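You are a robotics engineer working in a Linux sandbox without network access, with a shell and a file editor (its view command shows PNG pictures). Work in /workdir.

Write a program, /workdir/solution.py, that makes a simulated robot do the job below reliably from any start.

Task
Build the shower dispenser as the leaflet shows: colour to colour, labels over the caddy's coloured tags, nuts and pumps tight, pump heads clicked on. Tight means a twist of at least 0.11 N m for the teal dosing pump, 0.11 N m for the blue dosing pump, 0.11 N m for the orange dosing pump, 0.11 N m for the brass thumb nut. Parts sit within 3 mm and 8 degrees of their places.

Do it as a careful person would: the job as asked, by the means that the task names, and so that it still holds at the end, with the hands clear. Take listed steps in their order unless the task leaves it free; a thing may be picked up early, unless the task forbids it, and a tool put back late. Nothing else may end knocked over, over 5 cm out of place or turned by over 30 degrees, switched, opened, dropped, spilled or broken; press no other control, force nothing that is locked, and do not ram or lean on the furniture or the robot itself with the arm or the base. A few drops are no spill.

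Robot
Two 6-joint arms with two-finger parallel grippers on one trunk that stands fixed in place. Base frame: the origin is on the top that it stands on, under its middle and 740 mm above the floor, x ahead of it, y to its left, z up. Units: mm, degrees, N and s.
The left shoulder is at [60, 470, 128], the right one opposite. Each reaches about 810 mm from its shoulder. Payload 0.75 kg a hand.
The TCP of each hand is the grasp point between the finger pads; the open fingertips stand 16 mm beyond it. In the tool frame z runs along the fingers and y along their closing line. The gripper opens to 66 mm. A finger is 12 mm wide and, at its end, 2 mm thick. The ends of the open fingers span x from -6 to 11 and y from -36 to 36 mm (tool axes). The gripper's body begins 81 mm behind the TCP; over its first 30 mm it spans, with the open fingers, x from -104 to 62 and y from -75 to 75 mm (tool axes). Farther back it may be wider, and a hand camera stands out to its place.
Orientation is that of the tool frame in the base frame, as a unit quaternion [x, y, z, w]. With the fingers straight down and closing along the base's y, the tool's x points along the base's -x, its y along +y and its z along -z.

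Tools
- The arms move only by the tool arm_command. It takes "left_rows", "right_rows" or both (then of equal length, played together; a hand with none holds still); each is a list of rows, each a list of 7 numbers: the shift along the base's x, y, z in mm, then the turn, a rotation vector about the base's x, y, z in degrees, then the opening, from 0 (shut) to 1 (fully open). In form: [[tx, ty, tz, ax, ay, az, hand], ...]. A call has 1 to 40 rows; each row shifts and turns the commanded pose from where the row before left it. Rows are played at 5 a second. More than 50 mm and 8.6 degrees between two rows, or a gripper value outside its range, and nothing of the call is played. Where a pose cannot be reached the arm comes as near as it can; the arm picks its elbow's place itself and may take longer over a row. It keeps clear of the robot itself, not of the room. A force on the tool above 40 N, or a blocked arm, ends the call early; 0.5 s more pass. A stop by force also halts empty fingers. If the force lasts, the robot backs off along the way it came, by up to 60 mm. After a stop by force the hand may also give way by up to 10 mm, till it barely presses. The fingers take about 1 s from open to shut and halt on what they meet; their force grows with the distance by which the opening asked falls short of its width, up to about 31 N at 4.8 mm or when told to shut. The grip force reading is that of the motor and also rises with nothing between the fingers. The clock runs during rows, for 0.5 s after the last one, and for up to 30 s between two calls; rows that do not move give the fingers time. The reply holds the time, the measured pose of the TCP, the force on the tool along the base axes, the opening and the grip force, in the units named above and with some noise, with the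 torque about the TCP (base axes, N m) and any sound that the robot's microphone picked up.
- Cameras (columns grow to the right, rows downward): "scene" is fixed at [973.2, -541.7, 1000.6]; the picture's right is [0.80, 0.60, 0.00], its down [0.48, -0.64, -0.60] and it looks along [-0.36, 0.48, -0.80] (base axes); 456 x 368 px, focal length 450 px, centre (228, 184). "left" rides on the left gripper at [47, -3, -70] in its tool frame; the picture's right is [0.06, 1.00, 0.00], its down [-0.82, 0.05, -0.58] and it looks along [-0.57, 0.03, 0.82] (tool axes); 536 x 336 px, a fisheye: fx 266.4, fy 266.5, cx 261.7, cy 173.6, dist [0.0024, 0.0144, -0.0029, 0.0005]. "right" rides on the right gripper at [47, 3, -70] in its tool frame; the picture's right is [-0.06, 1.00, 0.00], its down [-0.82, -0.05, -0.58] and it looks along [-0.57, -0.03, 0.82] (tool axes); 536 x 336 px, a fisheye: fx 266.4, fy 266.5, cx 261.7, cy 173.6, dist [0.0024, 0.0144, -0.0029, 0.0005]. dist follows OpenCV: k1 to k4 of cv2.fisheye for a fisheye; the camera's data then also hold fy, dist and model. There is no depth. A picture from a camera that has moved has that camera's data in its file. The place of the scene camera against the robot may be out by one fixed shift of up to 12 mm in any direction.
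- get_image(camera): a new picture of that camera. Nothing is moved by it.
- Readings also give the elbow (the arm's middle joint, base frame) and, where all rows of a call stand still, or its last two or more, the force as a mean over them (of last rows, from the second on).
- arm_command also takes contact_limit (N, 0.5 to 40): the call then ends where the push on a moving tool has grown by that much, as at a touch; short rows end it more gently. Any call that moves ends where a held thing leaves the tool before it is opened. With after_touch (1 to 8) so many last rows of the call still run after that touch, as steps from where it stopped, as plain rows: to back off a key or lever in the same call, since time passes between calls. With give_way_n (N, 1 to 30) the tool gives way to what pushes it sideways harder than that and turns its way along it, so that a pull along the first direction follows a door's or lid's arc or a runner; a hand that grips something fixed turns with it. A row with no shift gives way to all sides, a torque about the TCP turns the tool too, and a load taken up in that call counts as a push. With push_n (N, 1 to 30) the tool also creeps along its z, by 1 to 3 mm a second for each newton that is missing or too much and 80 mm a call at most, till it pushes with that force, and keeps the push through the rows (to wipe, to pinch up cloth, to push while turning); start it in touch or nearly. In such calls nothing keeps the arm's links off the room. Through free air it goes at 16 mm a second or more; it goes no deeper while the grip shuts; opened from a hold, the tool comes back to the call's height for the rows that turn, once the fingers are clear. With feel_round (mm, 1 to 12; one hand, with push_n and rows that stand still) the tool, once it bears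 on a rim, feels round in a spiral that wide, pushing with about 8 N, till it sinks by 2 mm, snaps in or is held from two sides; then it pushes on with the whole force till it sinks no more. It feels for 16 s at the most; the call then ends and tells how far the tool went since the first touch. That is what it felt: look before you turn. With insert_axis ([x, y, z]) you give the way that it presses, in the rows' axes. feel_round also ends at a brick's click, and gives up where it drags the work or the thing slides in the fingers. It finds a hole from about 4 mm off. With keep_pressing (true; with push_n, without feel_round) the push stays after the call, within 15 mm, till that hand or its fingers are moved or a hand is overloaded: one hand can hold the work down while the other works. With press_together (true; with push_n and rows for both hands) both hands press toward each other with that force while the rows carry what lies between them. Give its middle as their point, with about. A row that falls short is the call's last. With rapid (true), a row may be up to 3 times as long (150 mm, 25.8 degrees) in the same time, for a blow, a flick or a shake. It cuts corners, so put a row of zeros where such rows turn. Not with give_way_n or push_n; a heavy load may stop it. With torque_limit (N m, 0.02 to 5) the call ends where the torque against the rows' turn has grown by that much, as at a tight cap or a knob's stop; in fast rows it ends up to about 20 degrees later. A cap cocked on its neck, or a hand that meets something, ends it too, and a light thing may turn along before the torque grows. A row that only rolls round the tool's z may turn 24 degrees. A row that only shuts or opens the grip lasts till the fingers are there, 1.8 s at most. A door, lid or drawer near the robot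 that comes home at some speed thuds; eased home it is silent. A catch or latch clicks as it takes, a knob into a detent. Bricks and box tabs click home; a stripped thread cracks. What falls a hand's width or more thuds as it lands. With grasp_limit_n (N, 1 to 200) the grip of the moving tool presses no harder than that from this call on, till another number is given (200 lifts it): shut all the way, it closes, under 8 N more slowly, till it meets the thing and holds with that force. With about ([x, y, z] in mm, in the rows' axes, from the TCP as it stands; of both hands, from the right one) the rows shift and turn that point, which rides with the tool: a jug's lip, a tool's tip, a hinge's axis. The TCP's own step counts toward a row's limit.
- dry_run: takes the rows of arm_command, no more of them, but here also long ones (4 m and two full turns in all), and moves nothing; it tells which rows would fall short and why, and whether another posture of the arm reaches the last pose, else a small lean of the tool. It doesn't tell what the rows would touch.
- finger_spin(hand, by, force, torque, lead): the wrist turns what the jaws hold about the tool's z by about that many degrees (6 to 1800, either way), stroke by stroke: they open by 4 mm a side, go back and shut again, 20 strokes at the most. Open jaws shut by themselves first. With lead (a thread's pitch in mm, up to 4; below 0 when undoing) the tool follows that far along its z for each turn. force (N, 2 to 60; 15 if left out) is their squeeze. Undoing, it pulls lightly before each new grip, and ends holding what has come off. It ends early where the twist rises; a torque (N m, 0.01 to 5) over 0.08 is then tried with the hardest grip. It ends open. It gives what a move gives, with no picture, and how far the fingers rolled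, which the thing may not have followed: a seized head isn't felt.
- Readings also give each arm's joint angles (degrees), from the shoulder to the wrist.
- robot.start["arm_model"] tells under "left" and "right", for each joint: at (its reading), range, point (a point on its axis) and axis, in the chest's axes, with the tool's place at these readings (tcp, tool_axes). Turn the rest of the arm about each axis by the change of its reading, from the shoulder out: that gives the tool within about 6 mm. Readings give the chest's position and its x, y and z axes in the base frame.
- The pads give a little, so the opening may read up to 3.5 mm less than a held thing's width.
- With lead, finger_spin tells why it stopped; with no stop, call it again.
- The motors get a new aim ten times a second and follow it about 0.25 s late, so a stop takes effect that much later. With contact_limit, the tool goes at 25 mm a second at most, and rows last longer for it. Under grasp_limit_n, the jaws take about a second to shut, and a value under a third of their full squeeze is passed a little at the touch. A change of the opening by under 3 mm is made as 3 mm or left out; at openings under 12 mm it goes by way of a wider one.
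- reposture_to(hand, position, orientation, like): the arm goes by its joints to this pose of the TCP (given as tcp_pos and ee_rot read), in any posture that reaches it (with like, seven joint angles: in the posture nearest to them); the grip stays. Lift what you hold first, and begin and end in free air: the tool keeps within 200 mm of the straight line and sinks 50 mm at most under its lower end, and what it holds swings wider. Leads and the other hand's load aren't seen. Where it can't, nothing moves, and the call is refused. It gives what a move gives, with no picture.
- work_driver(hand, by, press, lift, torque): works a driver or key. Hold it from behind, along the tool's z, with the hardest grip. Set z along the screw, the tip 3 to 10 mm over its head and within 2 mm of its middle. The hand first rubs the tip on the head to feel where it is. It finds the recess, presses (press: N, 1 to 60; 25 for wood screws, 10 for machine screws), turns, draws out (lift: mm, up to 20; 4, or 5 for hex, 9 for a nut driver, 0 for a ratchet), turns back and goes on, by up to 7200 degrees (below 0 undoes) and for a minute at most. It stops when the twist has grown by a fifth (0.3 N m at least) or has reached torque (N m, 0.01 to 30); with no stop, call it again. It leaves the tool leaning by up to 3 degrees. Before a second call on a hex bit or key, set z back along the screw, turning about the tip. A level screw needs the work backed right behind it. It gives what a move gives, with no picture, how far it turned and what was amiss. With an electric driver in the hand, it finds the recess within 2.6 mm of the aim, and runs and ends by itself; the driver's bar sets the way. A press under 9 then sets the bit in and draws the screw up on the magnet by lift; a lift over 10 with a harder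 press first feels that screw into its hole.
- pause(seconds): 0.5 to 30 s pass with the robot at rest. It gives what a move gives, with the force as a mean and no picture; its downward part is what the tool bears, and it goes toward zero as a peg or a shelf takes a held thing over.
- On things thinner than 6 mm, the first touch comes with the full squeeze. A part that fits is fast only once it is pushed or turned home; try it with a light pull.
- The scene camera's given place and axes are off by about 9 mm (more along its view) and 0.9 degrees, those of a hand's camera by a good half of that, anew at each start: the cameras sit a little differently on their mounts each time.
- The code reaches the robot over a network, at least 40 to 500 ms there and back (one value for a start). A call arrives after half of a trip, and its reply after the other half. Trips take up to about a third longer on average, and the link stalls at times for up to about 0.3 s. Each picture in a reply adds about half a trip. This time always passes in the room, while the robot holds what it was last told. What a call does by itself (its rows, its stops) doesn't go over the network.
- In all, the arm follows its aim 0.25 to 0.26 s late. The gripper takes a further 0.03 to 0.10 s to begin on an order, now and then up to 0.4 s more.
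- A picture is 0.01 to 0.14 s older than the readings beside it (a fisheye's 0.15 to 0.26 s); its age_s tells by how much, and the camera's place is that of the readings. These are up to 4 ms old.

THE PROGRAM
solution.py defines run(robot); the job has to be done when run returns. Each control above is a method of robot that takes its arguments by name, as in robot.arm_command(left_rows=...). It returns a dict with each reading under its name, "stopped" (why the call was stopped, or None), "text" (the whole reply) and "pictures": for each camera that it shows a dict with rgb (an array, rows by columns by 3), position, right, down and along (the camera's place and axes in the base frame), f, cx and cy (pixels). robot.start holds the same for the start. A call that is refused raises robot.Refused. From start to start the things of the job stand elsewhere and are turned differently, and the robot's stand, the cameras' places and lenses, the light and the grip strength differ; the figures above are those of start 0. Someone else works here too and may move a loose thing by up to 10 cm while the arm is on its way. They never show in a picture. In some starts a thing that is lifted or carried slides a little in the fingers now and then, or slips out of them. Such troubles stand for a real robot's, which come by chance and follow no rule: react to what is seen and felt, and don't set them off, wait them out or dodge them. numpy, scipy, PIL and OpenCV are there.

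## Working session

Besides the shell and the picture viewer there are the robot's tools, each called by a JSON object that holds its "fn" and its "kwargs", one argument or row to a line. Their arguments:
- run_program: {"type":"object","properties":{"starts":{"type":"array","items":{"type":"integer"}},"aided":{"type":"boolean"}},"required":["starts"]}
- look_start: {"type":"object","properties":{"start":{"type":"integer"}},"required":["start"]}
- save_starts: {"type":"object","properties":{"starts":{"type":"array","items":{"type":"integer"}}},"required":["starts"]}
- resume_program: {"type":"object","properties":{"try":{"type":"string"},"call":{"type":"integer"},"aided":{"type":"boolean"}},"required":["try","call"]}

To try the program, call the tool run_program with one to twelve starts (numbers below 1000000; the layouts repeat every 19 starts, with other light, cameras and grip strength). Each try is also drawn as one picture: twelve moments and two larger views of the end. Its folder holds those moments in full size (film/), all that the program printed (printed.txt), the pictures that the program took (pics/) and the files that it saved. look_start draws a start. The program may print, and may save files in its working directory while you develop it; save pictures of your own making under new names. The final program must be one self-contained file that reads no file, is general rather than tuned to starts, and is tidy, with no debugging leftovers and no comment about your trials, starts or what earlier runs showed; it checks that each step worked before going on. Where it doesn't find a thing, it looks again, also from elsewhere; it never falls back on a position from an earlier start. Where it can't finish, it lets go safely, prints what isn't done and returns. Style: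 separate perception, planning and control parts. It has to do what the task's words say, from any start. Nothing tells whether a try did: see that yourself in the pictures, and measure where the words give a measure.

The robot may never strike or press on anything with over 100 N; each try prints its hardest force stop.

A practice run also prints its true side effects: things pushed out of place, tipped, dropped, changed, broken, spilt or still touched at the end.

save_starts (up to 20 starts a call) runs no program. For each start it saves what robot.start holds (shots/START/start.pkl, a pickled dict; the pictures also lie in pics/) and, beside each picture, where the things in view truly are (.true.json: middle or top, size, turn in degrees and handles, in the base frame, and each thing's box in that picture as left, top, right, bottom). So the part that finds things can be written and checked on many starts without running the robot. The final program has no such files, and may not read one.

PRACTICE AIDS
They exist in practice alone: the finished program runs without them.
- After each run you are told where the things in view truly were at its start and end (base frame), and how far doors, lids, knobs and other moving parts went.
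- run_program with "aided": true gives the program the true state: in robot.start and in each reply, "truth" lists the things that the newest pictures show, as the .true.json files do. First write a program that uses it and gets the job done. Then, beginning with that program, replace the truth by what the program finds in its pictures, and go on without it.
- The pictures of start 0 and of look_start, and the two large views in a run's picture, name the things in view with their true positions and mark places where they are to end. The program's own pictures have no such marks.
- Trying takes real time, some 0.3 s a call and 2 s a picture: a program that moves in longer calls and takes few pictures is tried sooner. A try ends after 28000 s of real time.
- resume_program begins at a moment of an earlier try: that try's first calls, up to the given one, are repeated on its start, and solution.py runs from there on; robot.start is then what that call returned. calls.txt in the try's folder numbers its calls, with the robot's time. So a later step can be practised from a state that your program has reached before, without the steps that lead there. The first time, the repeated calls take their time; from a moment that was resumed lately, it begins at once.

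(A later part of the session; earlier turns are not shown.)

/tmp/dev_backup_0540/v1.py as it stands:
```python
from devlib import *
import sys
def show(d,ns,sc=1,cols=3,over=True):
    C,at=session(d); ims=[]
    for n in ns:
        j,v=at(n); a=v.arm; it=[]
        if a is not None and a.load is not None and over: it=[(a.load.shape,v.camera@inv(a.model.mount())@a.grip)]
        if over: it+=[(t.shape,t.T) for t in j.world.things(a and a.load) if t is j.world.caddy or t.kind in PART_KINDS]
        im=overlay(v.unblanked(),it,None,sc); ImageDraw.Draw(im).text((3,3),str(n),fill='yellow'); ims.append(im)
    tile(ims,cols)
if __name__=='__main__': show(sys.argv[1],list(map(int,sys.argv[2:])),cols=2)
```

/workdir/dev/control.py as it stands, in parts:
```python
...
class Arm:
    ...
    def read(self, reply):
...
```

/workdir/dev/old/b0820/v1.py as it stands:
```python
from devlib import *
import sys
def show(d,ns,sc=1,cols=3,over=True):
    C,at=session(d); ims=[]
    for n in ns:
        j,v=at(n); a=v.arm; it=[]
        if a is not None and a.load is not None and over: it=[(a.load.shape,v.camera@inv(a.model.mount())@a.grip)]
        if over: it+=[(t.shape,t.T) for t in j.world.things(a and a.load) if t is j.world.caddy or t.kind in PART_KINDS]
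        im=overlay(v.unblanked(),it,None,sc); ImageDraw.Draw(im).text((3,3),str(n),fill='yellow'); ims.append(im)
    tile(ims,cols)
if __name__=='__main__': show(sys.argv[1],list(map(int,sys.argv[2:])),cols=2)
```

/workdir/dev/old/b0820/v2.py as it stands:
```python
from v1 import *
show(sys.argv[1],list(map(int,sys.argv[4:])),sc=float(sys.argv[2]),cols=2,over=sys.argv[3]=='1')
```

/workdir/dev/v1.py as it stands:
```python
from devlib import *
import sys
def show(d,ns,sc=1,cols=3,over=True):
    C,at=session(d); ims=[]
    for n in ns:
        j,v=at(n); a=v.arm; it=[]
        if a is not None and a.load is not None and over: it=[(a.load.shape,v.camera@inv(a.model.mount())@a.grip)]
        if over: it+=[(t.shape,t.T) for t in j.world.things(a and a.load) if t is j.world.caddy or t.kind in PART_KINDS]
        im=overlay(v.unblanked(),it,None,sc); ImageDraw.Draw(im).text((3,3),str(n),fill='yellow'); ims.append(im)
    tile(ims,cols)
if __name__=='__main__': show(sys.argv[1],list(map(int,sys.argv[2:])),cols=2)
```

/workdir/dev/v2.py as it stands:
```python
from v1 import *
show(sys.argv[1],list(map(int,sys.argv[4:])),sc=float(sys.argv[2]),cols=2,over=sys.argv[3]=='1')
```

View /tmp/s.png

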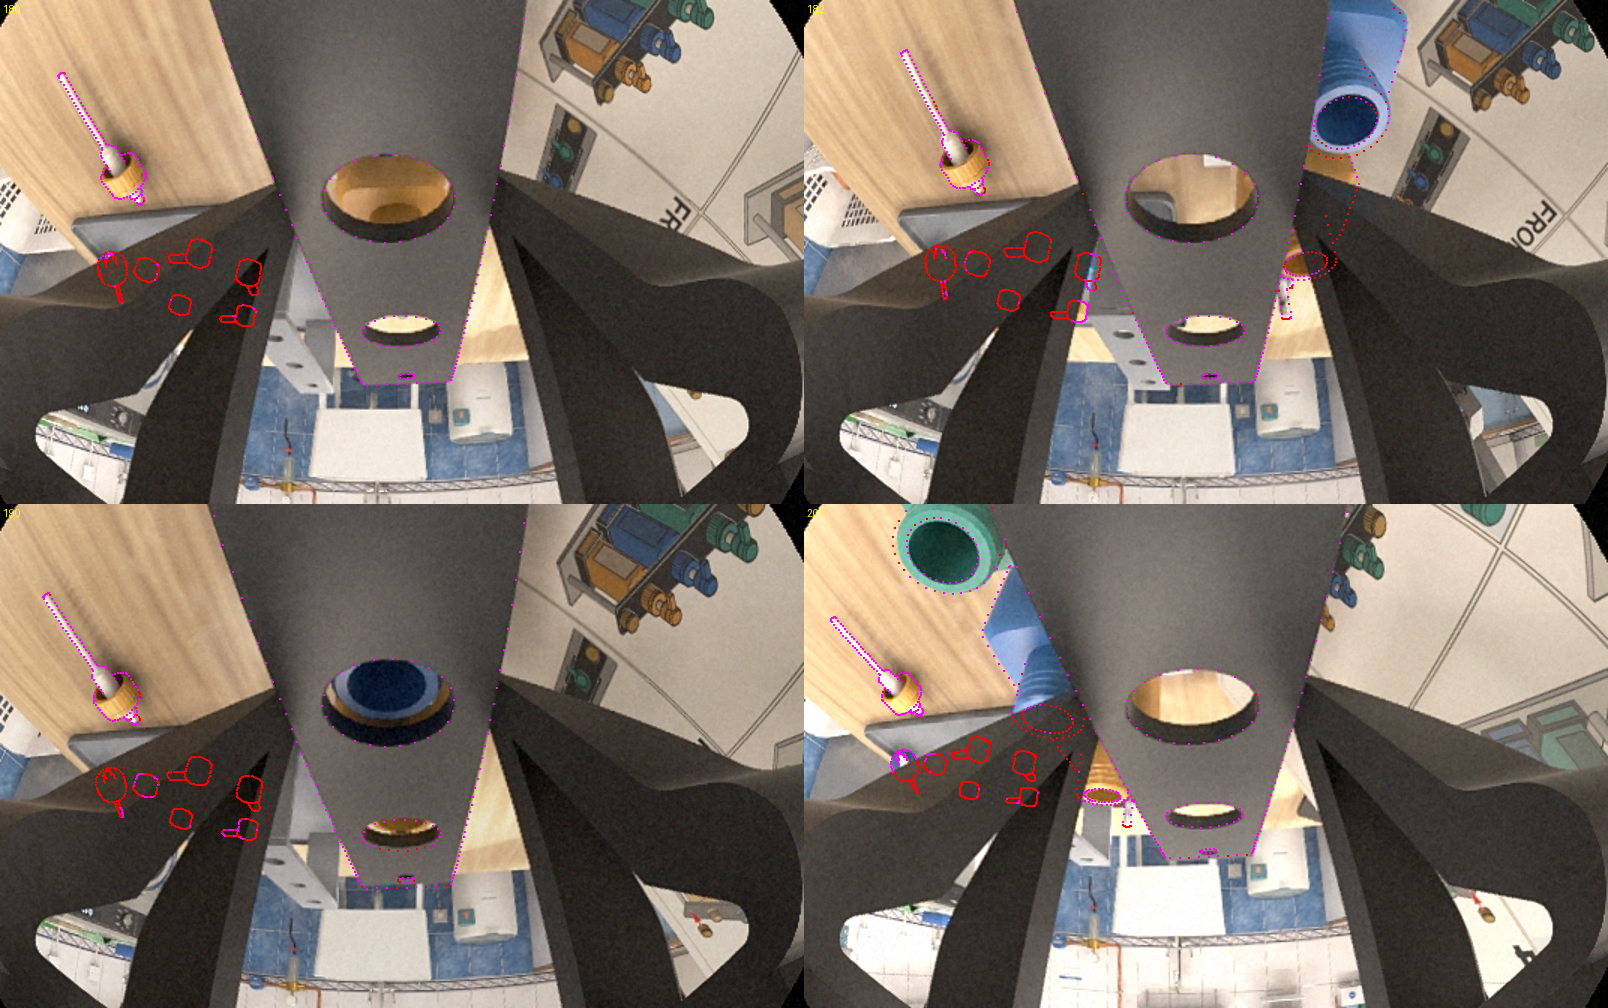

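```bash
cd /workdir/dev; ./lg 029_start33 252 345 190 | head -50; echo; ./lg 029_start30 224 300 190 | head -30
```

```text
#252 below? [3.7 9.2] 4 [1.3 1.6 0.8 1.5] 12.10 || true [  1.  -1. 117.] yaw -180 tilt 2 caddy [341.0, 30.0] 89.0
#256 below? [1.2 11.1] 4 [2.8 3.2 2.2 3.0] 8.00 || true [  0.  -1. 117.] yaw -180 tilt 2 caddy [342.0, 32.0] 89.0
#261 lookout [40.0 0.0 0.0] True [0.6 3.4 -0.9 -0.0 0.2 -1.4] 0.29
#264 settled 0 [0.3 0.4 1.1 0.0 0.1 -0.1] || true [  1.  -1. 136.] yaw 179 tilt 0 caddy [342.0, 32.0] 89.0
#267 below? [18.2 21.6] 14.50 [1.9 1.4 1.5 1.4] 9.10 || true [  3.   -0.9 130. ] yaw 179 tilt 1 caddy [342.0, 32.0] 89.0
#271 below? [15.2 23.9] 14.50 [0.4 6.8 -2.3 6.7] 10.60 || true [  8.    1.1 130. ] yaw -180 tilt 1 caddy [342.0, 32.0] 89.0
#273 SETBACK the locking bar does not go on
#283 plan locking bar 1 1015.03 11.88 (right 44.50 [0.4 0.0 -0.9]) (right 44.50 [350.0 -495.0])
#287 set down [-0.6 -0.9 -1.5 -0.3 0.3 0.0]
#290 lies [-1.3 -0.9 -11.4 -0.0 0.0 0.3] 0.58
#290 plan locking bar 0 inf inf None None
#290 SETBACK there is no way to take the locking bar to its place
#299 relocate locking bar False 0.62 [348.8 -495.7 0.2] [0.0 -0.0 1.0] || true [347.0, -491.0, 3.0] yaw -90.0 tilt 0
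#299 plan locking bar 0 inf inf None None
#299 SETBACK there is no way to take the locking bar to its place
#308 relocate locking bar False 0.62 [348.7 -495.5 0.1] [0.0 0.0 1.0] || true [347.0, -491.0, 3.0] yaw -90.0 tilt 0
#308 plan locking bar 0 inf inf None None
#308 SETBACK there is no way to take the locking bar to its place
#317 relocate locking bar False 0.62 [348.8 -495.7 0.2] [0.0 0.0 1.0] || true [347.0, -491.0, 3.0] yaw -90.0 tilt 0
#317 plan locking bar 0 inf inf None None
#317 SETBACK there is no way to take the locking bar to its place
#326 relocate locking bar False 0.62 [348.7 -495.6 0.2] [0.0 0.0 1.0] || true [347.0, -491.0, 3.0] yaw -90.0 tilt 0
#326 Traceback (most recent call last):
  File "solution.py", line 2745, in run
    try: j.build(); note('DONE')
         ~~~~~~~^^
  File "solution.py", line 2650, in build
    self.persist(self.fit, [part for part in parts if not part.done])
    ~~~~~~~~~~~~^^^^^^^^^^^^^^^^^^^^^^^^^^^^^^^^^^^^^^^^^^^^^^^^^^^^^
  File "solution.py", line 2639, in persist
    raise failure
  File "solution.py", line 2601, in attempt
    action(*arguments)
    ~~~~~~^^^^^^^^^^^^
  File "solution.py", line 2611, in work_on
    action(thing)
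    ~~~~~~^^^^^^^
  File "solution.py", line 2560, in fit
    self.put_on(part, self.station(part))
    ~~~~~~~~~~~^^^^^^^^^^^^^^^^^^^^^^^^^^
  File "solution.py", line 2397, in put_on
    arm, local = self.bring(part, (x, 0, mount.loose), mount.rise)
                 ~~~~~~~~~~^^^^^^^^^^^^^^^^^^^^^^^^^^^^^^^^^^^^^^^
  File "solution.py", line 2314, in bring
    raise Setback(f"there is no way to take the {part.name} to its place", None if self.holder(part) else part)
<run_path>.Setback: there is no way to take the locking bar to its place

#328 end teal bottle || true [-66.   -0.2   9. ] yaw 0 tilt 0 caddy [342.0, 32.0] 89.0
#329 end blue bottle || true [ 0. -0.  9.] yaw 0 tilt 0 caddy [342.0, 32.0] 89.0
#330 end orange bottle || true [66.   0.2  9. ] yaw 1 tilt 0 caddy [342.0, 32.0] 89.0

#224 below? [15.9 26.2] 14.50 [-0.2 7.0 -3.8 6.9] 10.20 || true [  7.9   3.1 131. ] yaw -180 tilt 2 caddy [348.0, 35.0] 89.0
#229 load True [5.6 1.0 -1.0 0.7 -0.9 1.3] (0.41 0.37 0.52) 43.00
#229 lookout [40.0 0.0 0.0] True [0.1 -0.2 0.3 -0.1 0.1 1.8] 0.29
#233 settled 1 [-0.6 0.0 -0.9 -0.3 0.1 -0.0] || true [  6.   -0.9 137. ] yaw -178 tilt 4 caddy [348.0, 35.0] 89.0
#235 load True [-5.7 -1.0 0.6 -0.5 0.4 -1.6] (0.55 0.34) 43.00
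#236 below? [19.9 21.3] 14.50 [4.0 8.6 -2.0 8.6] 9.80 || true [  9.    0.2 131. ] yaw -178 tilt 0 caddy [348.0, 35.0] 89.0
#240 below? [17.2 23.8] 14.50 [1.0 13.4 -7.0 13.3] 9.10 || true [ 13.9   4.2 131. ] yaw -177 tilt 0 caddy [348.0, 35.0] 89.0
#242 SETBACK the locking bar does not go on
#252 plan locking bar 1 1011.45 13.68 (right 44.50 [0.5 0.0 -0.9]) (right 44.50 [300.0 -495.0])
#256 set down [-0.8 1.1 -2.9 -0.0 0.0 -0.2]
#260 lies [-1.7 1.1 -11.3 -0.3 -0.2 -0.3] 0.55
#260 plan locking bar 0 inf inf None None
#260 SETBACK there is no way to take the locking bar to its place
#269 relocate locking bar False 0.66 [298.2 -493.7 1.0] [0.0 -0.0 1.0] || true [292.0, -488.0, 3.0] yaw -90.0 tilt 0
#269 plan locking bar 0 inf inf None None
#269 SETBACK there is no way to take the locking bar to its place
#278 relocate locking bar False 0.66 [298.4 -493.8 1.2] [0.0 -0.0 1.0] || true [292.0, -488.0, 3.0] yaw -90.0 tilt 0
#278 plan locking bar 0 inf inf None None
#278 SETBACK there is no way to take the locking bar to its place
#287 relocate locking bar False 0.65 [298.3 -493.8 1.0] [-0.0 -0.0 1.0] || true [292.0, -488.0, 3.0] yaw -90.0 tilt 0
#287 plan locking bar 0 inf inf None None
#287 SETBACK there is no way to take the locking bar to its place
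#296 relocate locking bar False 0.65 [298.2 -493.8 1.0] [0.0 -0.0 1.0] || true [292.0, -488.0, 3.0] yaw -90.0 tilt 0
#296 Traceback (most recent call last):
  File "solution.py", line 2745, in run
    try: j.build(); note('DONE')
         ~~~~~~~^^
  File "solution.py", line 2650, in build
    self.persist(self.fit, [part for part in parts if not part.done])
    ~~~~~~~~~~~~^^^^^^^^^^^^^^^^^^^^^^^^^^^^^^^^^^^^^^^^^^^^^^^^^^^^^
```

```bash
cd /workdir/dev; grep -n "SETBACK" ../runs/029_start{23,27,37}/log.txt | cut -c1-200; cat shapes.py; sed -n 1,199p camera.py
```

```text
../runs/029_start23/log.txt:151:#527 SETBACK the teal pump does not go on
../runs/029_start23/log.txt:168:#607 SETBACK the teal pump does not go on
../runs/029_start23/log.txt:171:#625 SETBACK the teal pump did not stay where it was put
../runs/029_start23/log.txt:175:#637 SETBACK the blue pump is not where it was
../runs/029_start27/log.txt:114:#389 SETBACK the teal pump is not where it was
../runs/029_start37/log.txt:115:#352 SETBACK the left arm was stopped (stopped in row 6 (left hand): the held thing left the tool; the commanded pose is now the measured one)
../runs/029_start37/log.txt:142:#468 SETBACK the teal pump is not where it was
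from kin import *
# ======================================================================================
# Shapes of the things
# ======================================================================================


def circle(radius, centre=(0, 0), sides=32):
    a = np.arange(sides) * 2 * np.pi / sides
    return np.c_[np.cos(a), np.sin(a)] * radius + centre


def rectangle(width, depth, corner=0.0, centre=(0, 0)):
    half = np.array([width, depth]) / 2 - corner
    arc = np.linspace(0, np.pi / 2, 5) if corner else [0.0]
    return np.array([half * sign + corner * np.array([math.cos(a + k * np.pi / 2), math.sin(a + k * np.pi / 2)])
                     for k, sign in enumerate([(1, 1), (-1, 1), (-1, -1), (1, -1)]) for a in arc]) + centre


def at_height(outline, z):
    return np.c_[outline, np.full(len(outline), z)]


class Shape:
    """A rigid thing: sample points on its edges, convex solids that hide what lies behind them, and rounded
    boxes (centre, half sizes, corner radius) to keep clear of."""

    def __init__(self, spacing):
        self.spacing = spacing
        self.solids, self.boxes, self.outlines, self.samples, self.paints = [], [], [], [], []

    def edge(self, a, b, first, second, paint, drawn=False):
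        """An edge between two faces. It shows where it is an outline, or, if drawn, wherever the first face does."""
        a, b = np.asarray(a, float), np.asarray(b, float)
        count = max(1, int(length(b - a) / self.spacing + 0.43))
        for s in (np.arange(count) + 0.5) / count:
            self.samples.append(np.r_[a + s * (b - a), unit(b - a), first, second, drawn])
            self.paints.append(paint)

    def ring(self, corners, face, paint, hole=False):
        """A closed edge drawn on a face, anticlockwise seen from outside; the paint is inside it, or round a hole."""
        for a, b in zip(corners, np.roll(corners, -1, 0)):
            self.edge(a, b, face, unit(np.cross(b - a, face)) * (-1 if hole else 1), paint, True)

    def loft(self, sections, paint, foot=True, top=True, corner=0.0, solid=True):
        """A convex body through (outline, height) sections. Without foot or top, that rim is left out."""
        rings = [at_height(outline, z) for outline, z in sections]
        n = len(rings[0])
        bands = [[unit(np.cross(lo[(i + 1) % n] - lo[i], hi[i] - lo[i])) for i in range(n)]
                 for lo, hi in zip(rings, rings[1:])]
        planes = [np.r_[-Z, -rings[0][0, 2]], np.r_[Z, rings[-1][0, 2]]]
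        for band, lo in zip(bands, rings):
            planes += [np.r_[band[i], band[i] @ lo[i]] for i in range(0, n, 2 if n > 20 else 1)]
        low, high = np.vstack(rings).min(0), np.vstack(rings).max(0)
        if solid:
            self.solids.append((np.array(planes), (low + high) / 2, length(high - low) / 2))
            self.boxes.append(np.r_[(low + high) / 2, (high - low) / 2, corner])
            self.outlines.append(np.vstack(rings))
        faces = [[-Z] * n] + bands + [[Z] * n]
        for k, i in itertools.product(range(len(rings)), range(n if paint else 0)):
            if (foot or k > 0) and (top or k < len(rings) - 1):
                self.edge(rings[k][i], rings[k][(i + 1) % n], faces[k][i], faces[k + 1][i], paint)
            if k:
                self.edge(rings[k - 1][i], rings[k][i], faces[k][i - 1], faces[k][i], paint)

    def prism(self, outline, z0, z1, paint, **options):
        self.loft([(outline, z0), (outline, z1)], paint, **options)

    def lathe(self, profile, paint, centre=(0, 0), **options):
        widest = max(r for r, _ in profile)
        sides = 32 if widest > 6 else 16
        self.loft([(circle(r, centre, sides), z) for r, z in profile], paint, corner=widest, **options)

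    def add(self, other, offset):
        self.samples += [row + np.r_[offset, np.zeros(10)] for row in other.samples]
        self.paints += list(other.paints)
        self.solids += [(np.c_[planes[:, :3], planes[:, 3] + planes[:, :3] @ offset], centre + offset, radius)
                        for planes, centre, radius in other.solids]

    def done(self):
        samples = np.array(self.samples).reshape(-1, 13)
        self.points, self.tangents, self.first, self.second = (samples[:, k:k + 3] for k in (0, 3, 6, 9))
        self.drawn, self.paints, self.boxes = samples[:, 12] > 0, np.array(self.paints), np.array(self.boxes)
        self.middle = (self.points.min(0) + self.points.max(0)) / 2
        self.radius = np.linalg.norm(self.points - self.middle, axis=1).max()
        return self

    def hides(self, eye, points, shrink=0.4):
        """Which of the points cannot be seen from the eye (both in this shape's frame)."""
        hidden = np.zeros(len(points), bool)
        rays = points - eye
        squares = (rays ** 2).sum(1)
        for planes, centre, radius in self.solids:
            along = np.clip(rays @ (centre - eye) / squares, 0, 1)
            near = np.flatnonzero(((eye + along[:, None] * rays - centre) ** 2).sum(1) < radius ** 2)
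            if len(near):
                rate = rays[near] @ planes[:, :3].T
                cut = (planes[:, 3] - shrink - planes[:, :3] @ eye) / np.where(np.abs(rate) < 1e-9, 1e-9, rate)
                hidden[near] |= np.where(rate < 0, cut, 0).max(1) < np.where(rate >= 0, cut, 1).min(1).clip(max=1)
        return hidden
from room import *
# ======================================================================================
# Perception: pictures, and fitting shapes to their edges
# ======================================================================================

HUES = {"teal": unit((-0.93, -0.21)), "blue": unit((-0.6, 0.47)), "orange": unit((0.25, -1.0)), "brass": unit((0.25, -1.0))}
OPPONENTS = {"teal": (-1, 0.8, 0.2), "blue": (-0.8, -0.2, 1), "orange": (0.6, 0.4, -1)}


def paintness(paint, rgb):
    """A measure, nearly free of exposure, that is higher on this paint than on what usually surrounds it."""
    red, green, blue = (np.log(rgb[..., k] + 12) for k in range(3))
    if paint in HUES:
        (u, v), a, b = HUES[paint].tolist(), red - green, blue - green
        return np.maximum(a * u + b * v - np.abs(a * v - b * u), 0)
    if paint == "white":
        return np.minimum(np.minimum(red, green), blue)
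    if paint in ("dark", "metal"):
        return -np.maximum(np.maximum(red, green), blue)
    return 1.5 * (blue - red)


def sample(image, pixels):
    """Bilinear samples of an image at an array of pixels (rows x columns x 2)."""
    pixels = np.asarray(pixels, np.float32)
    return cv2.remap(image, pixels[..., 0], pixels[..., 1], cv2.INTER_LINEAR, borderMode=cv2.BORDER_REPLICATE)


class View:
    """One picture, its lens, and the place of its camera."""

    def __init__(self, picture):
        self.rgb = np.asarray(picture["rgb"], np.float32)
        self.height, self.width = self.rgb.shape[:2]
        self.focal = np.array([picture["f"], picture.get("fy", picture["f"])], float)
        self.centre = np.array([picture["cx"], picture["cy"]], float) - 0.5
        self.dist = np.asarray(picture["dist"], float) if picture.get("model") == "fisheye" else None
        axes = np.array([picture["right"], picture["down"], picture["along"]], float).T
        self.given = self.camera = pose(Rotation.from_matrix(axes).as_matrix(), picture["position"])
        self.doubt = (0.4, 0.15)
        self.usable = np.ones((self.height, self.width), bool)

    def bend(self, angle):
        k, a = self.dist.tolist(), angle ** 2
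        return angle * (1 + a * (k[0] + a * (k[1] + a * (k[2] + a * k[3]))))

    def project(self, points):
        """Pixels of points given in the camera's frame."""
        flat, depth = points[..., :2], points[..., 2:]
        if self.dist is None:
            scaled = flat / np.maximum(depth, 1e-3)
        else:
            off = np.sqrt(flat[..., :1] ** 2 + flat[..., 1:] ** 2 + 1e-12)
            scaled = flat * (self.bend(np.arctan2(off, depth)) / off)
        return scaled * self.focal.astype(points.dtype) + self.centre.astype(points.dtype)

    def pixels_of(self, points):
        return self.project(apply(inv(self.camera), points))

    def blank(self, bodies):
        """Leaves out the lens's dark corners, and convex bodies given by their corners in the camera's frame."""
        mask = cv2.circle(np.zeros((self.height, self.width), np.uint8), tuple(self.centre.astype(int)), 298, 1, -1)
        for corners in bodies:
            points = np.linspace(corners, np.roll(corners, len(corners) // 2, 0), 5).reshape(-1, 3)
            cv2.fillConvexPoly(mask, cv2.convexHull(np.round(self.project(points)).astype(np.int32)), 0)
        self.usable = cv2.erode(mask, np.ones((7, 7), np.uint8)) > 0

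    def unblanked(self):
        view = copy.copy(self)
        view.usable = np.ones_like(self.usable)
        return view

    def sees(self, pixels):
        u, v = np.round(pixels[..., 0]).astype(int), np.round(pixels[..., 1]).astype(int)
        inside = (u >= 2) & (v >= 2) & (u < self.width - 2) & (v < self.height - 2)
        return inside & self.usable[v.clip(0, self.height - 1), u.clip(0, self.width - 1)]

    @functools.lru_cache(30)
    def painted(self, paint):
        return paintness(paint, cv2.GaussianBlur(self.rgb, (0, 0), 0.7)).astype(np.float32)

    @functools.lru_cache(40)
    def slopes(self, paint, blur):
        """Per pixel, the direction in which the paint fades (shorter where faint), and whether the pixel counts."""
        level = cv2.GaussianBlur(self.painted(paint), (0, 0), blur)
        across, down = cv2.Sobel(level, cv2.CV_32F, 1, 0, scale=-0.125), cv2.Sobel(level, cv2.CV_32F, 0, 1, scale=-0.125)
        counts = np.pad(self.usable[2:-2, 2:-2], 2).astype(np.float32)
        scale = counts / np.sqrt(across ** 2 + down ** 2 + (0.05 / blur) ** 2)
        return cv2.merge([across * scale, down * scale, counts])


def visible_edges(view, shape, T, others=(), in_picture=True):
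    """Index, pixel and outward pixel normal of the edge samples that show with the shape at T (camera frame).
    The others are (shape, pose) pairs, also in the camera's frame, that may stand in the way."""
    eye = inv(T)[:3, 3]
    to_eye = eye - shape.points
    first, second = (shape.first * to_eye).sum(1) > 0, (shape.second * to_eye).sum(1) > 0
    index = np.flatnonzero(np.where(shape.drawn, first, first != second))
    if in_picture:
        index = index[view.sees(view.project(apply(T, shape.points[index])))]
    index = index[~shape.hides(eye, shape.points[index])]
    for other, place in others:
        back = inv(place)
        index = index[~other.hides(back[:3, 3], apply(back @ T, shape.points[index]))]
    points = shape.points[index]
    pixels = view.project(apply(T, points))
    along = view.project(apply(T, points + 0.1 * shape.tangents[index])) - pixels
    normals = np.c_[along[:, 1], -along[:, 0]] / np.maximum(np.linalg.norm(along, axis=1, keepdims=True), 1e-9)
    out = shape.second[index] + shape.first[index] * ~shape.drawn[index, None]
    outward = view.project(apply(T, points + 0.1 * out)) - pixels
    return index, pixels, normals * np.where((outward * normals).sum(1) < 0, -1, 1)[:, None]


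def match_shifts(view, shape, T, shifts, step, others=(), most=90):
    """For the shape at T moved by each shift (camera frame): the summed agreement of its outline with the picture,
    and the number of samples that count."""
    index, _, normals = visible_edges(view, shape, T, others, in_picture=False)
    chosen = np.linspace(0, len(index) - 1, min(most, len(index))).astype(int)
    wanted = 0.5 * step * view.focal[0] / length(apply(T, shape.middle))
    blur = min((1.0, 1.5, 2.2, 3.3, 5.0, 7.5), key=lambda b: abs(math.log(b / wanted)))
    total, count = np.zeros(len(shifts)), np.zeros(len(shifts))
    for paint in set(shape.paints[index[chosen]]):
        part = chosen[shape.paints[index[chosen]] == paint]
        points = apply(T, shape.points[index[part]]).astype(np.float32) + shifts.astype(np.float32)[:, None]
        found = sample(view.slopes(paint, blur), view.project(points))
        agreement = found[..., 0] * normals[part, 0] + found[..., 1] * normals[part, 1]
        across = found[..., 0] * normals[part, 1] - found[..., 1] * normals[part, 0]
        total += (agreement ** 2 - across ** 2 if paint == "metal" else agreement * np.abs(agreement)).sum(1)
        count += found[..., 2].sum(1)
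    return total / max(len(chosen), 1), count / max(len(chosen), 1)


def edge_offsets(view, pixels, normals, paints, spread):
    """How far along each normal the picture shows the edge (pixels), and how far that is to be believed (0 to 1)."""
    steps = grid(math.ceil(2.5 * spread + 3), 0.5)
    line = pixels[:, None] + steps[:, None] * normals[:, None]
    sideways = normals[:, None, ::-1] * (1, -1)
    colour = sum(sample(view.rgb, line + k * sideways) for k in (-1, 0, 1)) / 3
    light = (colour / 255) ** 1.4
    rise = np.linalg.norm(light[:, 4:-2] - light[:, 2:-4], axis=2)
    clear = np.linalg.norm(np.log((colour[:, 6:] + 25) / (colour[:, :-6] + 25)), axis=2)
    for paint in set(paints) - {"metal"}:
        part = paints == paint
        level = paintness(paint, colour[part])
        clear[part] = np.minimum(clear[part], 2 * (level[:, :-6] - level[:, 6:]))
        if paint in HUES:
            level = colour[part] @ OPPONENTS[paint] if paint in OPPONENTS else level
            rise[part] = np.maximum(level[:, 2:-4] - level[:, 4:-2], 0)
    before, here, after = rise[:, :-2], rise[:, 1:-1], rise[:, 2:]
    peak = (here > before) & (here >= after)
    places = steps[4:-4] + 0.25 * np.clip((before - after) / np.minimum(before - 2 * here + after, -1e-9), -2, 2)
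    odds = peak * np.clip((clear[:, 1:-1] - 0.04) / 0.25, 0, 1.5) * np.exp(-0.5 * (places / spread) ** 2)
    odds *= np.sqrt(here / np.maximum(cv2.dilate(here, np.ones((1, 9))), 1e-9))
    rows, best = np.arange(len(odds)), odds.argmax(1)
    return places[rows, best], odds[rows, best] / (odds.sum(1) + 0.1)


class Sighting:
    """What one picture tells of a shape's pose in the camera's frame: a quadratic in a twist of the pose T."""

    def __init__(self, view, T, information, pull, quality, count):
        self.view, self.T, self.information, self.pull = view, T, information, pull
        self.quality, self.count = quality, count

    def equations(self, shift, turn):
        """Rows A and values b with A @ twist = b at unit noise, where the camera's place is doubtful by so much."""
        eye = inv(self.T)[:3, 3]
        swing = np.vstack([np.radians(np.cross(eye, np.eye(3))).T, np.eye(3)]) * turn
        doubt = np.diag([shift ** 2] * 3 + [0] * 3) + swing @ swing.T
        soften = np.linalg.inv(np.eye(6) + self.information @ doubt)
        values, vectors = np.linalg.eigh(soften @ self.information)
        root = np.sqrt(np.maximum(values, 1e-9))
        return root[:, None] * vectors.T, vectors.T @ soften @ self.pull / root


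def sight(view, shape, guess, sigma, spread=4.0, others=(), start=None):
    """Fits a shape to the edges of one picture. The pose (camera frame) is believed to lie within sigma, a twist in
    the shape's own frame, of the guess; the search begins at start, up to spread pixels off."""
    T = guess if start is None else start
    prior, swell = np.pad(precision(sigma), (0, 1)), 0.0
    prior[6, 6] = 1 / 0.3 ** 2
    for width in np.r_[np.geomspace(spread, 0.9, 3 + int(3 * math.log(spread))), 0.8, 0.8]:
        index, pixels, normals = visible_edges(view, shape, T, others)
        if len(index) < 8:
            return None
        offsets, belief = edge_offsets(view, pixels + swell * normals, normals, shape.paints[index], width)
        points = shape.points[index]
        moved = [view.project(apply(T @ twist(0.01 * e), points)) for e in np.eye(6)]
        A = np.array([((m - pixels) * normals).sum(1) / 0.01 for m in moved] + [np.ones(len(index))]).T
        weights = belief / (0.4 * width) ** 2 / max(1.0, belief.sum() / 30)
        H, g = A.T @ (A * weights[:, None]), A.T @ (weights * offsets)
        x = np.linalg.solve(H + prior, g - prior @ np.r_[untwist(inv(guess) @ T), swell])
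        last, last_swell, T, swell = T, swell, T @ twist(x[:6]), swell + x[6]
    share = H[:6, 6] / (H[6, 6] + prior[6, 6])
    quality = np.mean(np.minimum(belief / 0.7, 1) * (np.abs(offsets - A @ x) < 0.9))
    seen = Sighting(view, last, H[:6, :6] - np.outer(share, H[6, :6]),
                    g[:6] - share * (g[6] - prior[6, 6] * last_swell), quality, len(index))
    seen.fitted = T
    return seen
```

```bash
cd /workdir/dev; ./lg 029_start23 425 720 200 | head -90
```

```text
#427 inspect second nut 1 True [116.4 -0.8 116.1] 0.00 0.71 || true [118.    0.1 116. ] yaw 50 tilt 0 caddy [330.0, 31.0] 89.0
#427 CHECKPOINT second nut t 949.10 cpu 64
#427 plan teal pump 3 inf 41.66 None (left 32.40 [500.0 9.0])
#429 seen teal pump left True [-2.5 0.5 5.6 4.7 10.9 0.8] 0.46
#431 arrived [1.0 0.6 1.2 -0.0 -0.1 0.2]
#432 gripped [0.6 0.4 1.2 -0.1 0.2 0.2] 30.10 32.40
#437 set down [-1.4 -0.5 1.2 -0.3 -0.4 -0.1]
#441 lies [-9.1 -7.6 1.7 8.2 0.2 -0.7] 0.35
#441 plan teal pump 138 19.01 inf (right 32.40 [-0.8 0.0 -0.6]) None
#444 seen teal pump right True [-1.5 -1.6 -2.5 -0.8 -0.4 1.9] 0.38
#446 arrived [1.2 1.7 0.4 -0.0 -0.3 0.1]
#448 gripped [1.5 1.9 0.6 0.1 -0.2 0.1] 30.40 32.40
#450 plan teal pump 1 10.65 inf (right 31.90 [-0.8 0.0 -0.6]) None
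#454 load True [0.4 0.8 -1.7 -1.6 2.7 -3.4] (0.39 0.37 0.35) 30.40
#454 lookout [-10.0 17.3 0.0] True [0.4 -1.2 0.4 0.4 0.1 -0.3] 0.37
#458 below? [58.1] 78 [-0.3 -0.1] 1.10 || true [-67.   -2.2 245.8] yaw 179 tilt 174 caddy [330.0, 31.0] 89.0
#463 settled 1 [-0.2 0.3 -1.7 0.1 0.7 -0.1] || true [-65.9  -4.2 198.8] yaw 178 tilt 173 caddy [330.0, 31.0] 89.0
#466 below? [10.1] 3.50 [1.5 2.1] 11.80 || true [-63.9  -5.1 198.8] yaw 178 tilt 174 caddy [330.0, 31.0] 89.0
#470 below? [9.4] 3.50 [3.0 3.8] 10.60 || true [-61.9  -5.1 197.8] yaw 178 tilt 175 caddy [330.0, 31.0] 89.0
#476 held back [0.0 0.0 0.0 -0.9 -0.1 0.1]
#483 settled 4 [0.2 -0.6 -2.7 -0.5 -1.6 0.1] || true [-65.   -2.1 198.8] yaw 178 tilt 175 caddy [330.0, 31.0] 89.0
#486 below? [7.9] 3.50 [0.4 1.5] 15.30 || true [-64.   -1.1 197.8] yaw 178 tilt 178 caddy [330.0, 31.0] 89.0
#490 below? [7.9] 3.50 [1.6 3.4] 15.00 || true [-63.   -1.1 197.8] yaw 178 tilt 179 caddy [330.0, 31.0] 89.0
#493 load True [1.3 -1.0 -1.2 4.3 -5.5 0.9] (0.39 0.36 0.38) 30.40
#501 settled 3 [0.2 0.0 -1.9 -0.5 0.0 -0.3] || true [-69.    0.8 197.8] yaw 175 tilt 178 caddy [330.0, 31.0] 89.0
#504 below? [9.5] 3.50 [-0.1 2.0] 13.50 || true [-63.   -0.1 197.8] yaw 175 tilt 179 caddy [330.0, 31.0] 89.0
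#508 below? [9.0] 3.50 [-0.8 4.3] 11.10 || true [-62.    0.9 197.8] yaw 175 tilt 179 caddy [330.0, 31.0] 89.0
#517 settled 1 [0.5 -0.0 -2.7 -0.0 -0.3 -0.2] || true [-65.   -1.1 197.8] yaw 175 tilt 178 caddy [330.0, 31.0] 89.0
#520 below? [8.9] 3.50 [2.1 2.9] 11.20 || true [-63.   -2.1 197.8] yaw 175 tilt 179 caddy [330.0, 31.0] 89.0
#524 below? [7.7] 3.50 [2.4 5.5] 12.00 || true [-61.   -2.1 197.8] yaw 175 tilt 179 caddy [330.0, 31.0] 89.0
#527 SETBACK the teal pump does not go on
#538 plan teal pump 1 1016.27 inf (right 31.10 [-0.8 0.1 -0.6]) None
#543 lookout [10.0 17.3 0.0] True [1.1 0.2 -0.1 -0.3 -0.1 -0.2] 0.39
#548 below? [56.1] 78 [-0.2 0.6] 1.70 || true [-62.   -2.1 245.8] yaw 175 tilt 176 caddy [330.0, 31.0] 89.0
#551 settled 0 [-0.6 0.2 -0.9 -0.2 -0.0 0.4] || true [-63.   -1.1 200.8] yaw 176 tilt 177 caddy [330.0, 31.0] 89.0
#553 load True [1.5 0.3 -3.6 -2.6 5.9 2.9] (0.44 0.33 0.36) 29.40
#554 below? [11.2] 3.50 [-0.1 -0.3] 8.80 || true [-64.   -1.1 197.8] yaw 175 tilt 178 caddy [330.0, 31.0] 89.0
#558 below? [10.7] 3.50 [1.5 1.0] 8.70 || true [-64.   -3.1 197.8] yaw 175 tilt 180 caddy [330.0, 31.0] 89.0
#565 settled 1 [-0.4 0.5 -0.0 0.1 0.1 -0.4] || true [-60.    1.  198.8] yaw 178 tilt 172 caddy [330.0, 31.0] 89.0
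#568 below? [11.2] 3.50 [0.6 4.2] 12.90 || true [-57.    0.  197.8] yaw 179 tilt 175 caddy [330.0, 31.0] 89.0
#572 below? [10.8] 3.50 [1.9 6.2] 11.90 || true [-58.   -0.  197.8] yaw 179 tilt 176 caddy [330.0, 32.0] 89.0
#582 settled 1 [-0.7 0.2 0.5 -1.1 -0.2 0.0] || true [-63.    1.9 198.8] yaw 179 tilt 173 caddy [330.0, 32.0] 89.0
#585 below? [11.4] 3.50 [0.0 2.5] 13.90 || true [-61.    0.9 197.8] yaw 179 tilt 175 caddy [330.0, 32.0] 89.0
#589 below? [10.8] 3.50 [1.5 5.1] 12.30 || true [-60.   -0.  197.8] yaw 179 tilt 177 caddy [330.0, 32.0] 89.0
#597 settled 2 [0.1 0.3 -0.6 -0.0 0.2 -0.6] || true [-63.   -1.1 198.8] yaw 179 tilt 175 caddy [330.0, 32.0] 89.0
#600 below? [10.6] 3.50 [2.7 4.3] 14.30 || true [-61.   -2.1 197.8] yaw 178 tilt 177 caddy [330.0, 32.0] 89.0
#604 below? [10.6] 3.50 [5.0 5.9] 13.10 || true [-61.   -1.  197.8] yaw 177 tilt 179 caddy [332.0, 33.0] 90.0
#607 SETBACK the teal pump does not go on
#618 plan teal pump 1 inf inf None None
#622 set down [-0.1 -1.0 -2.7 -0.1 -0.2 -0.1]
#625 SETBACK the teal pump did not stay where it was put
#634 relocate teal pump False 0.64 [287.0 -539.0 18.5] [0.8 0.5 0.0] || true [265.0, -554.0, 16.0] yaw 123.0 tilt 90
#634 plan blue pump 79 24.94 inf (left 32.40 [-0.8 0.0 -0.6]) None
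#637 seen blue pump left False [0.0 0.0 0.0 0.0 0.0 0.0] 0.00
#637 SETBACK the blue pump is not where it was
#646 relocate blue pump False 0.64 [609.6 309.6 15.7] [-0.8 -0.6 -0.0] || true [635.0, 328.0, 20.0] yaw 126.0 tilt 90
#646 plan orange pump 30 inf 34.94 None (left 32.40 [495.5 127.2])
#648 seen orange pump left True [0.3 -0.4 -0.1 0.3 0.2 -0.1] 0.62
#650 arrived [0.4 0.2 -1.1 -0.0 -0.3 0.0]
#651 gripped [0.5 0.2 -1.1 0.0 -0.3 -0.1] 30.30 32.40
#656 set down [2.1 -0.7 5.3 -0.6 -0.6 0.1]
#660 lies [-5.1 5.1 -1.8 -1.2 0.4 1.8] 0.55
#660 plan orange pump 83 18.32 inf (left 32.40 [-0.8 0.0 -0.6]) None
#662 seen orange pump left True [-0.4 -1.2 1.1 -0.5 0.2 -0.2] 0.59
#664 arrived [-0.4 -1.0 -1.4 -0.3 0.1 0.0]
#665 gripped [-1.4 -1.0 -2.5 -0.3 0.4 0.1] 29.90 32.40
#667 load True [-0.4 -0.2 -1.9 -0.9 2.3 0.1] (0.66 0.34) 29.90
#667 plan orange pump 1 10.44 inf (left 31.40 [-0.7 -0.0 -0.7]) None
#671 lookout [10.0 -17.3 0.0] True [1.2 1.6 0.6 -0.1 0.3 -0.0] 0.56
#677 below? [56.8] 78 [0.9 0.9] 2.40 || true [ 67.   -1.  178.8] yaw -3 tilt 0 caddy [332.0, 33.0] 90.0
#680 settled 0 [-0.7 0.0 -1.0 0.1 0.2 0.4] || true [ 66.    1.  132.8] yaw -2 tilt 1 caddy [332.0, 33.0] 90.0
#682 load True [-0.2 0.1 1.6 -0.6 -5.9 1.8] (0.52 0.52) 29.80
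#683 below? [7.0] 3.50 [0.7 -3.1] 13.60 || true [ 65.   -1.  130.8] yaw -1 tilt 5 caddy [332.0, 33.0] 90.0
#687 below? [3.9] 3.50 [0.6 -4.5] 11.70 || true [ 69.   -1.  129.8] yaw -1 tilt 13 caddy [332.0, 33.0] 90.0
#696 settled 0 [-0.2 -0.5 -0.8 0.4 -0.4 -0.0] || true [ 72.    0.  136.8] yaw 1 tilt 10 caddy [332.0, 33.0] 90.0
#699 below? [2.6] 3.50 [0.4 -1.7] 7.70 || true [ 70.   -1.  127.8] yaw 1 tilt 9 caddy [332.0, 33.0] 90.0
#704 inspect orange pump 1 True [66.7 0.7 123.0] 0.00 0.53 || true [ 67.    0.  122.8] yaw 3 tilt 0 caddy [332.0, 33.0] 90.0
```

```bash
cd /workdir/dev; python v2.py 029_start23 1.3 1 429 441 444 450 ; ./lg 029_start23 0 70 220
```

```text
#45 arms [8, 7]
#45 surveyed [('leaflet', np.float64(0.39)), ('teal pump', np.float64(0.38))]
#45 CHECKPOINT caddy t 123.70 cpu 42
#45 CHECKPOINT teal bottle t 123.70 cpu 43
#45 CHECKPOINT blue bottle t 123.70 cpu 43
#47 CHECKPOINT orange bottle t 159.60 cpu 43
#47 caddy to [338.0 40.0] 90.00 [] [] 0.87
#49 seen caddy right True [-0.7 -2.4 0.6 0.0 0.2 0.1] 0.53
#51 arrived [1.2 2.3 2.6 0.2 -0.5 -0.0]
#56 gripped [-0.0 1.3 -1.8 0.1 -0.3 -0.1] 54.70 55.20
#56 drag [-144.4 43.6 -0.0 -0.0 0.0 0.3]
#57 drag [-29.4 16.9 -0.0 0.0 0.0 2.9]
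#58 drag [-0.7 2.5 -0.0 0.0 0.0 0.5]
#62 caddy at [0.1 -5.7 1.0 0.0 0.1 -0.5] 0.54
#62 CHECKPOINT caddy t 194.10 cpu 48
#65 tags {'teal': -66.7, 'blue': 0.0, 'orange': 66.7} 1
#65 CHECKPOINT caddy t 206.50 cpu 49
#65 plan teal bottle 145 0.88 inf (right 24 [-0.1 -0.2 -1.0]) None
#68 seen teal bottle right True [-0.4 0.2 -0.4 0.0 0.0 -0.3] 0.61
#70 arrived [0.7 0.7 -1.0 -0.5 0.1 -0.2]
```

View /tmp/s.png

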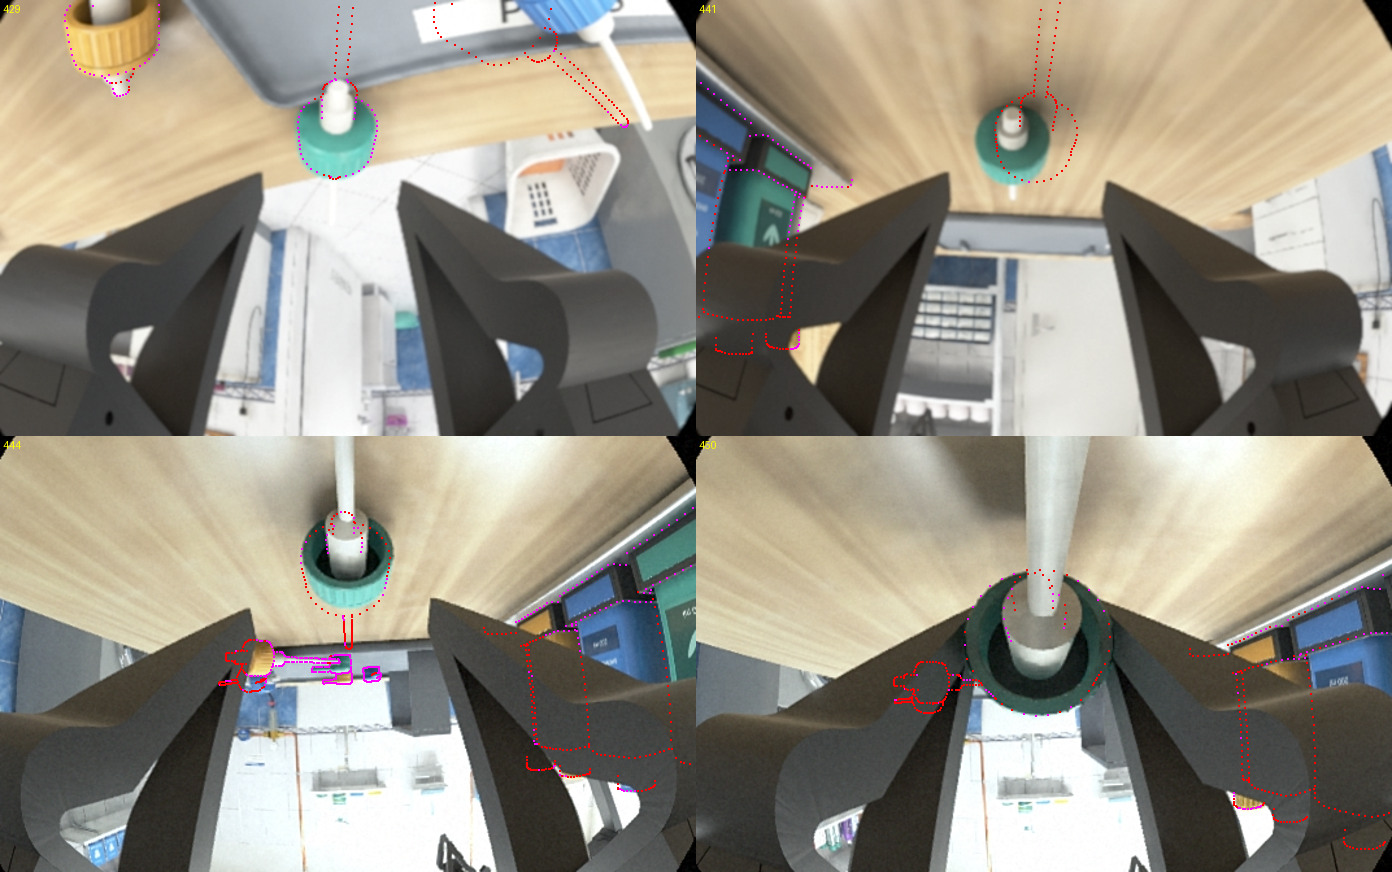

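```bash
cd /workdir/dev; cat > st1.py <<'E'
import re,glob,sys
for d in sorted(glob.glob(f'/workdir/runs/{sys.argv[1]}')):
    cur=None; out=[]
    try: L=open(d+'/log.txt').read().splitlines()
    except: continue
    for l in L:
        m=re.match(r'#\d+ plan (.*?) 1 .*?\((\w)\w+ ([\d.]+) \[(.*?)\]',l)
        if m:
            z=list(map(float,m[4].split())); import math
            cur=m[1]; out.append(f"\n   {cur[:18]:18s} {m[2]} w{float(m[3]):.0f} lean{math.degrees(math.atan2(math.hypot(z[0],z[1]),-z[2])):.0f}:")
        m=re.match(r'#\d+ below\? \[(.*?)\] ([\d.]+)',l)
        if m:
            h=list(map(float,m[1].split())); out.append('+' if sum(h)/len(h)<float(m[2]) else '-')
        if ' settled ' in l: out.append(' s')
        if 'snapped' in l: out.append('SNAP')
        if 'snap?' in l: out.append('nosnap')
        if 'SETBACK' in l: out.append(' ['+l.split('SETBACK')[1][5:45]+']')
    s=''.join(out)
    print(d.split('/')[-1],'\n'.join(x for x in s.split('\n') if '-' in x or '[' in x or 'head' in x or len(sys.argv)>2))
E
python st1.py '02[579]_*' | cut -c1-170
```

```text
025_start1  s s s s [teal bottle does not go on] s s s s [teal bottle does not go on] s s s s [teal bottle does not go on] s s s s [teal bottle does not go on] s s s s s 
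025_start2  s s s s s s [fingers missed the first nut] s s s s s s s s s s s
025_start3  s s s s [first nut is not where it was] s s [caddy does not show past the hand] [caddy does not show past the hand] [caddy does not show past the hand] [caddy
025_start6  [thing is in the way of the fingers at th] s s s s s s s s [left arm cannot reach along that line] s [first nut sits askew] s [first nut is not where it was] Traceback (most recent call last):
  File "/workdir/dev/st1.py", line 10, in <module>
    cur=m[1]; out.append(f"\n   {cur[:18]:18s} {m[2]} w{float(m[3]):.0f} lean{math.degrees(math.atan2(math.hypot(z[0],z[1]),-z[2])):.0f}:")
                                                                                                                             ~^^^
IndexError: list index out of range
```

```bash
cd /workdir/dev; sed -i 's/        if m:\n            z=/XX/; s/z=list(map(float,m\[4\].split())); import math/z=(list(map(float,m[4].split()))+[0])[:3]; import math/' st1.py; python st1.py '02[79]_*' | cut -c1-170; python st1.py '029_*' all | grep -E "pump  |nut" | awk '{print $2,$4,$5,$6,$7,$8,$9}' | sort | uniq -c | cut -c1-80
```

```text
027_start0  [blue pump did not stay where it was put]
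   teal pump head     l w23 lean19: snosnap
   blue pump head     l w23 lean22: snosnap
   orange pump head   l w23 lean0: snosnap
027_start11    orange bottle      r w24 lean41: s s s [left arm did not arrive]
   first nut          l w26 lean30: s s [fingers missed the second nut]
   teal pump          l w19 lean90: [left arm cannot reach along that line]
   orange pump        l w32 lean53: s [e is no way to take the teal pump to its] [e is no way to take the teal pump to its] [e is no way to take the teal pump to its] [e 
027_start4    first nut          l w26 lean22: s s [first nut binds before it is down] [first nut binds before it is down] [first nut binds before it is down] [first nut 
   second nut         l w26 lean0: [caddy does not show past the hand]
027_start8    second nut         l w27 lean0: s [teal pump is not where it was]
   orange pump        l w32 lean53: s [teal pump is not where it was] [teal pump is not where it was] [teal pump is not where it was] [teal pump is not where it was]
029_start23    blue bottle        r w24 lean13: s-++
   orange bottle      r w23 lean29: s-++
   first nut          l w26 lean29: s-- s+
   teal pump          r w32 lean53:+ s-- s-- s-- s-- [teal pump does not go on]
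   teal pump          r w31 lean53:+ s-- s-- s-- s-- [teal pump does not go on] [teal pump did not stay where it was put] [blue pump is not where it was]
   orange pump        l w31 lean45:+ s-- s+
   blue pump          l w31 lean45:+ s-+
   teal pump head     l w44 lean18: sSNAP
   blue pump head     l w43 lean29:
   blue pump head     l w44 lean29: sSNAP
   orange pump head   l w23 lean0: sSNAP
029_start24    blue bottle        r w24 lean19: s-++
   teal pump head     l w23 lean22: snosnap [left arm cannot reach along that line] [e is no place to set the teal pump head ] [e is no place to set the teal pump head ] 
029_start27    blue bottle        r w24 lean18: s-++
   second nut         l w26 lean0: s-+ [teal pump is not where it was]
   teal pump head     l w44 lean18: sSNAP
   blue pump head     l w43 lean29:
   blue pump head     l w44 lean29: sSNAP
   orange pump head   l w24 lean0: sSNAP
029_start30    locking bar        r w44 lean18: s+-- s+-- s-- s-- [locking bar does not go on]
   locking bar        r w44 lean29: [e is no way to take the locking bar to i] [e is no way to take the locking bar to i] [e is no way to take the locking bar to i] [e is
029_start33  [teal pump did not stay where it was put]
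   locking bar        r w44 lean18: s+-- s-- s+-- s-- [locking bar does not go on]
   locking bar        r w44 lean24: [e is no way to take the locking bar to i] [e is no way to take the locking bar to i] [e is no way to take the locking bar to i] [e is
029_start35    orange bottle      r w23 lean29: s-- s++
   first nut          l w26 lean29: s-+
   second nut         l w23 lean19: s+ [second nut is not on the caddy]
   second nut         l w24 lean0: [left arm was stopped (stopped in row 22 ] [thing is in the way of the fingers at th] [thing is in the way of the fingers at th] [thing
029_start37    locking bar        r w45 lean24: s-+-- s-- s++
   first nut          l w26 lean32: s+ [left arm was stopped (stopped in row 6 (]
   second nut         l w26 lean8: s+ [teal pump is not where it was]
   blue pump          l w32 lean53:+ s-+
   teal pump          r w32 lean41:-+ s+
   teal pump head     l w44 lean18: sSNAP
   blue pump head     l w43 lean90:
   blue pump head     l w23 lean19: sSNAP
   orange pump head   l w23 lean0: sSNAP
029_start40    blue bottle        r w24 lean19: s-- s++
   locking bar        r w44 lean18: s+-+
   teal pump head     l w23 lean22: snosnap [caddy does not show past the hand] [left arm was stopped (stopped in row 6 (] [e is no place to set the teal pump head ] [e i
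      1 nut w23 lean19: s+ [second nut is
      1 nut w24 lean0: [left arm was stopped
      2 nut w25 lean0: s+   
      1 nut w26 lean0: s+   
      1 nut w26 lean0: s-+ [teal pump is
      1 nut w26 lean29: s-+   
      1 nut w26 lean29: s-- s+  
      1 nut w26 lean30: s+   
      2 nut w26 lean32: s+   
      1 nut w26 lean32: s+ [left arm was
      1 nut w26 lean8: s+ [teal pump is
      1 nut w26 lean90:    
      1 pump w10 lean72:+ s+   
      1 pump w31 lean45:+ s-+   
      1 pump w31 lean45:+ s-- s+  
      1 pump w31 lean49:+ s+   
      2 pump w31 lean53:+ s+   
      1 pump w31 lean53:+ s-- s-- s-- s--
      2 pump w31 lean58:+ s+   
      1 pump w32 lean41:-+ s+   
      2 pump w32 lean45:+ s+   
      1 pump w32 lean46:+ s+   
      1 pump w32 lean53:+ s-+   
      1 pump w32 lean53:+ s-- s-- s-- s--
      2 pump w32 lean61:+ s+   
      1 pump w32 lean90:    
```

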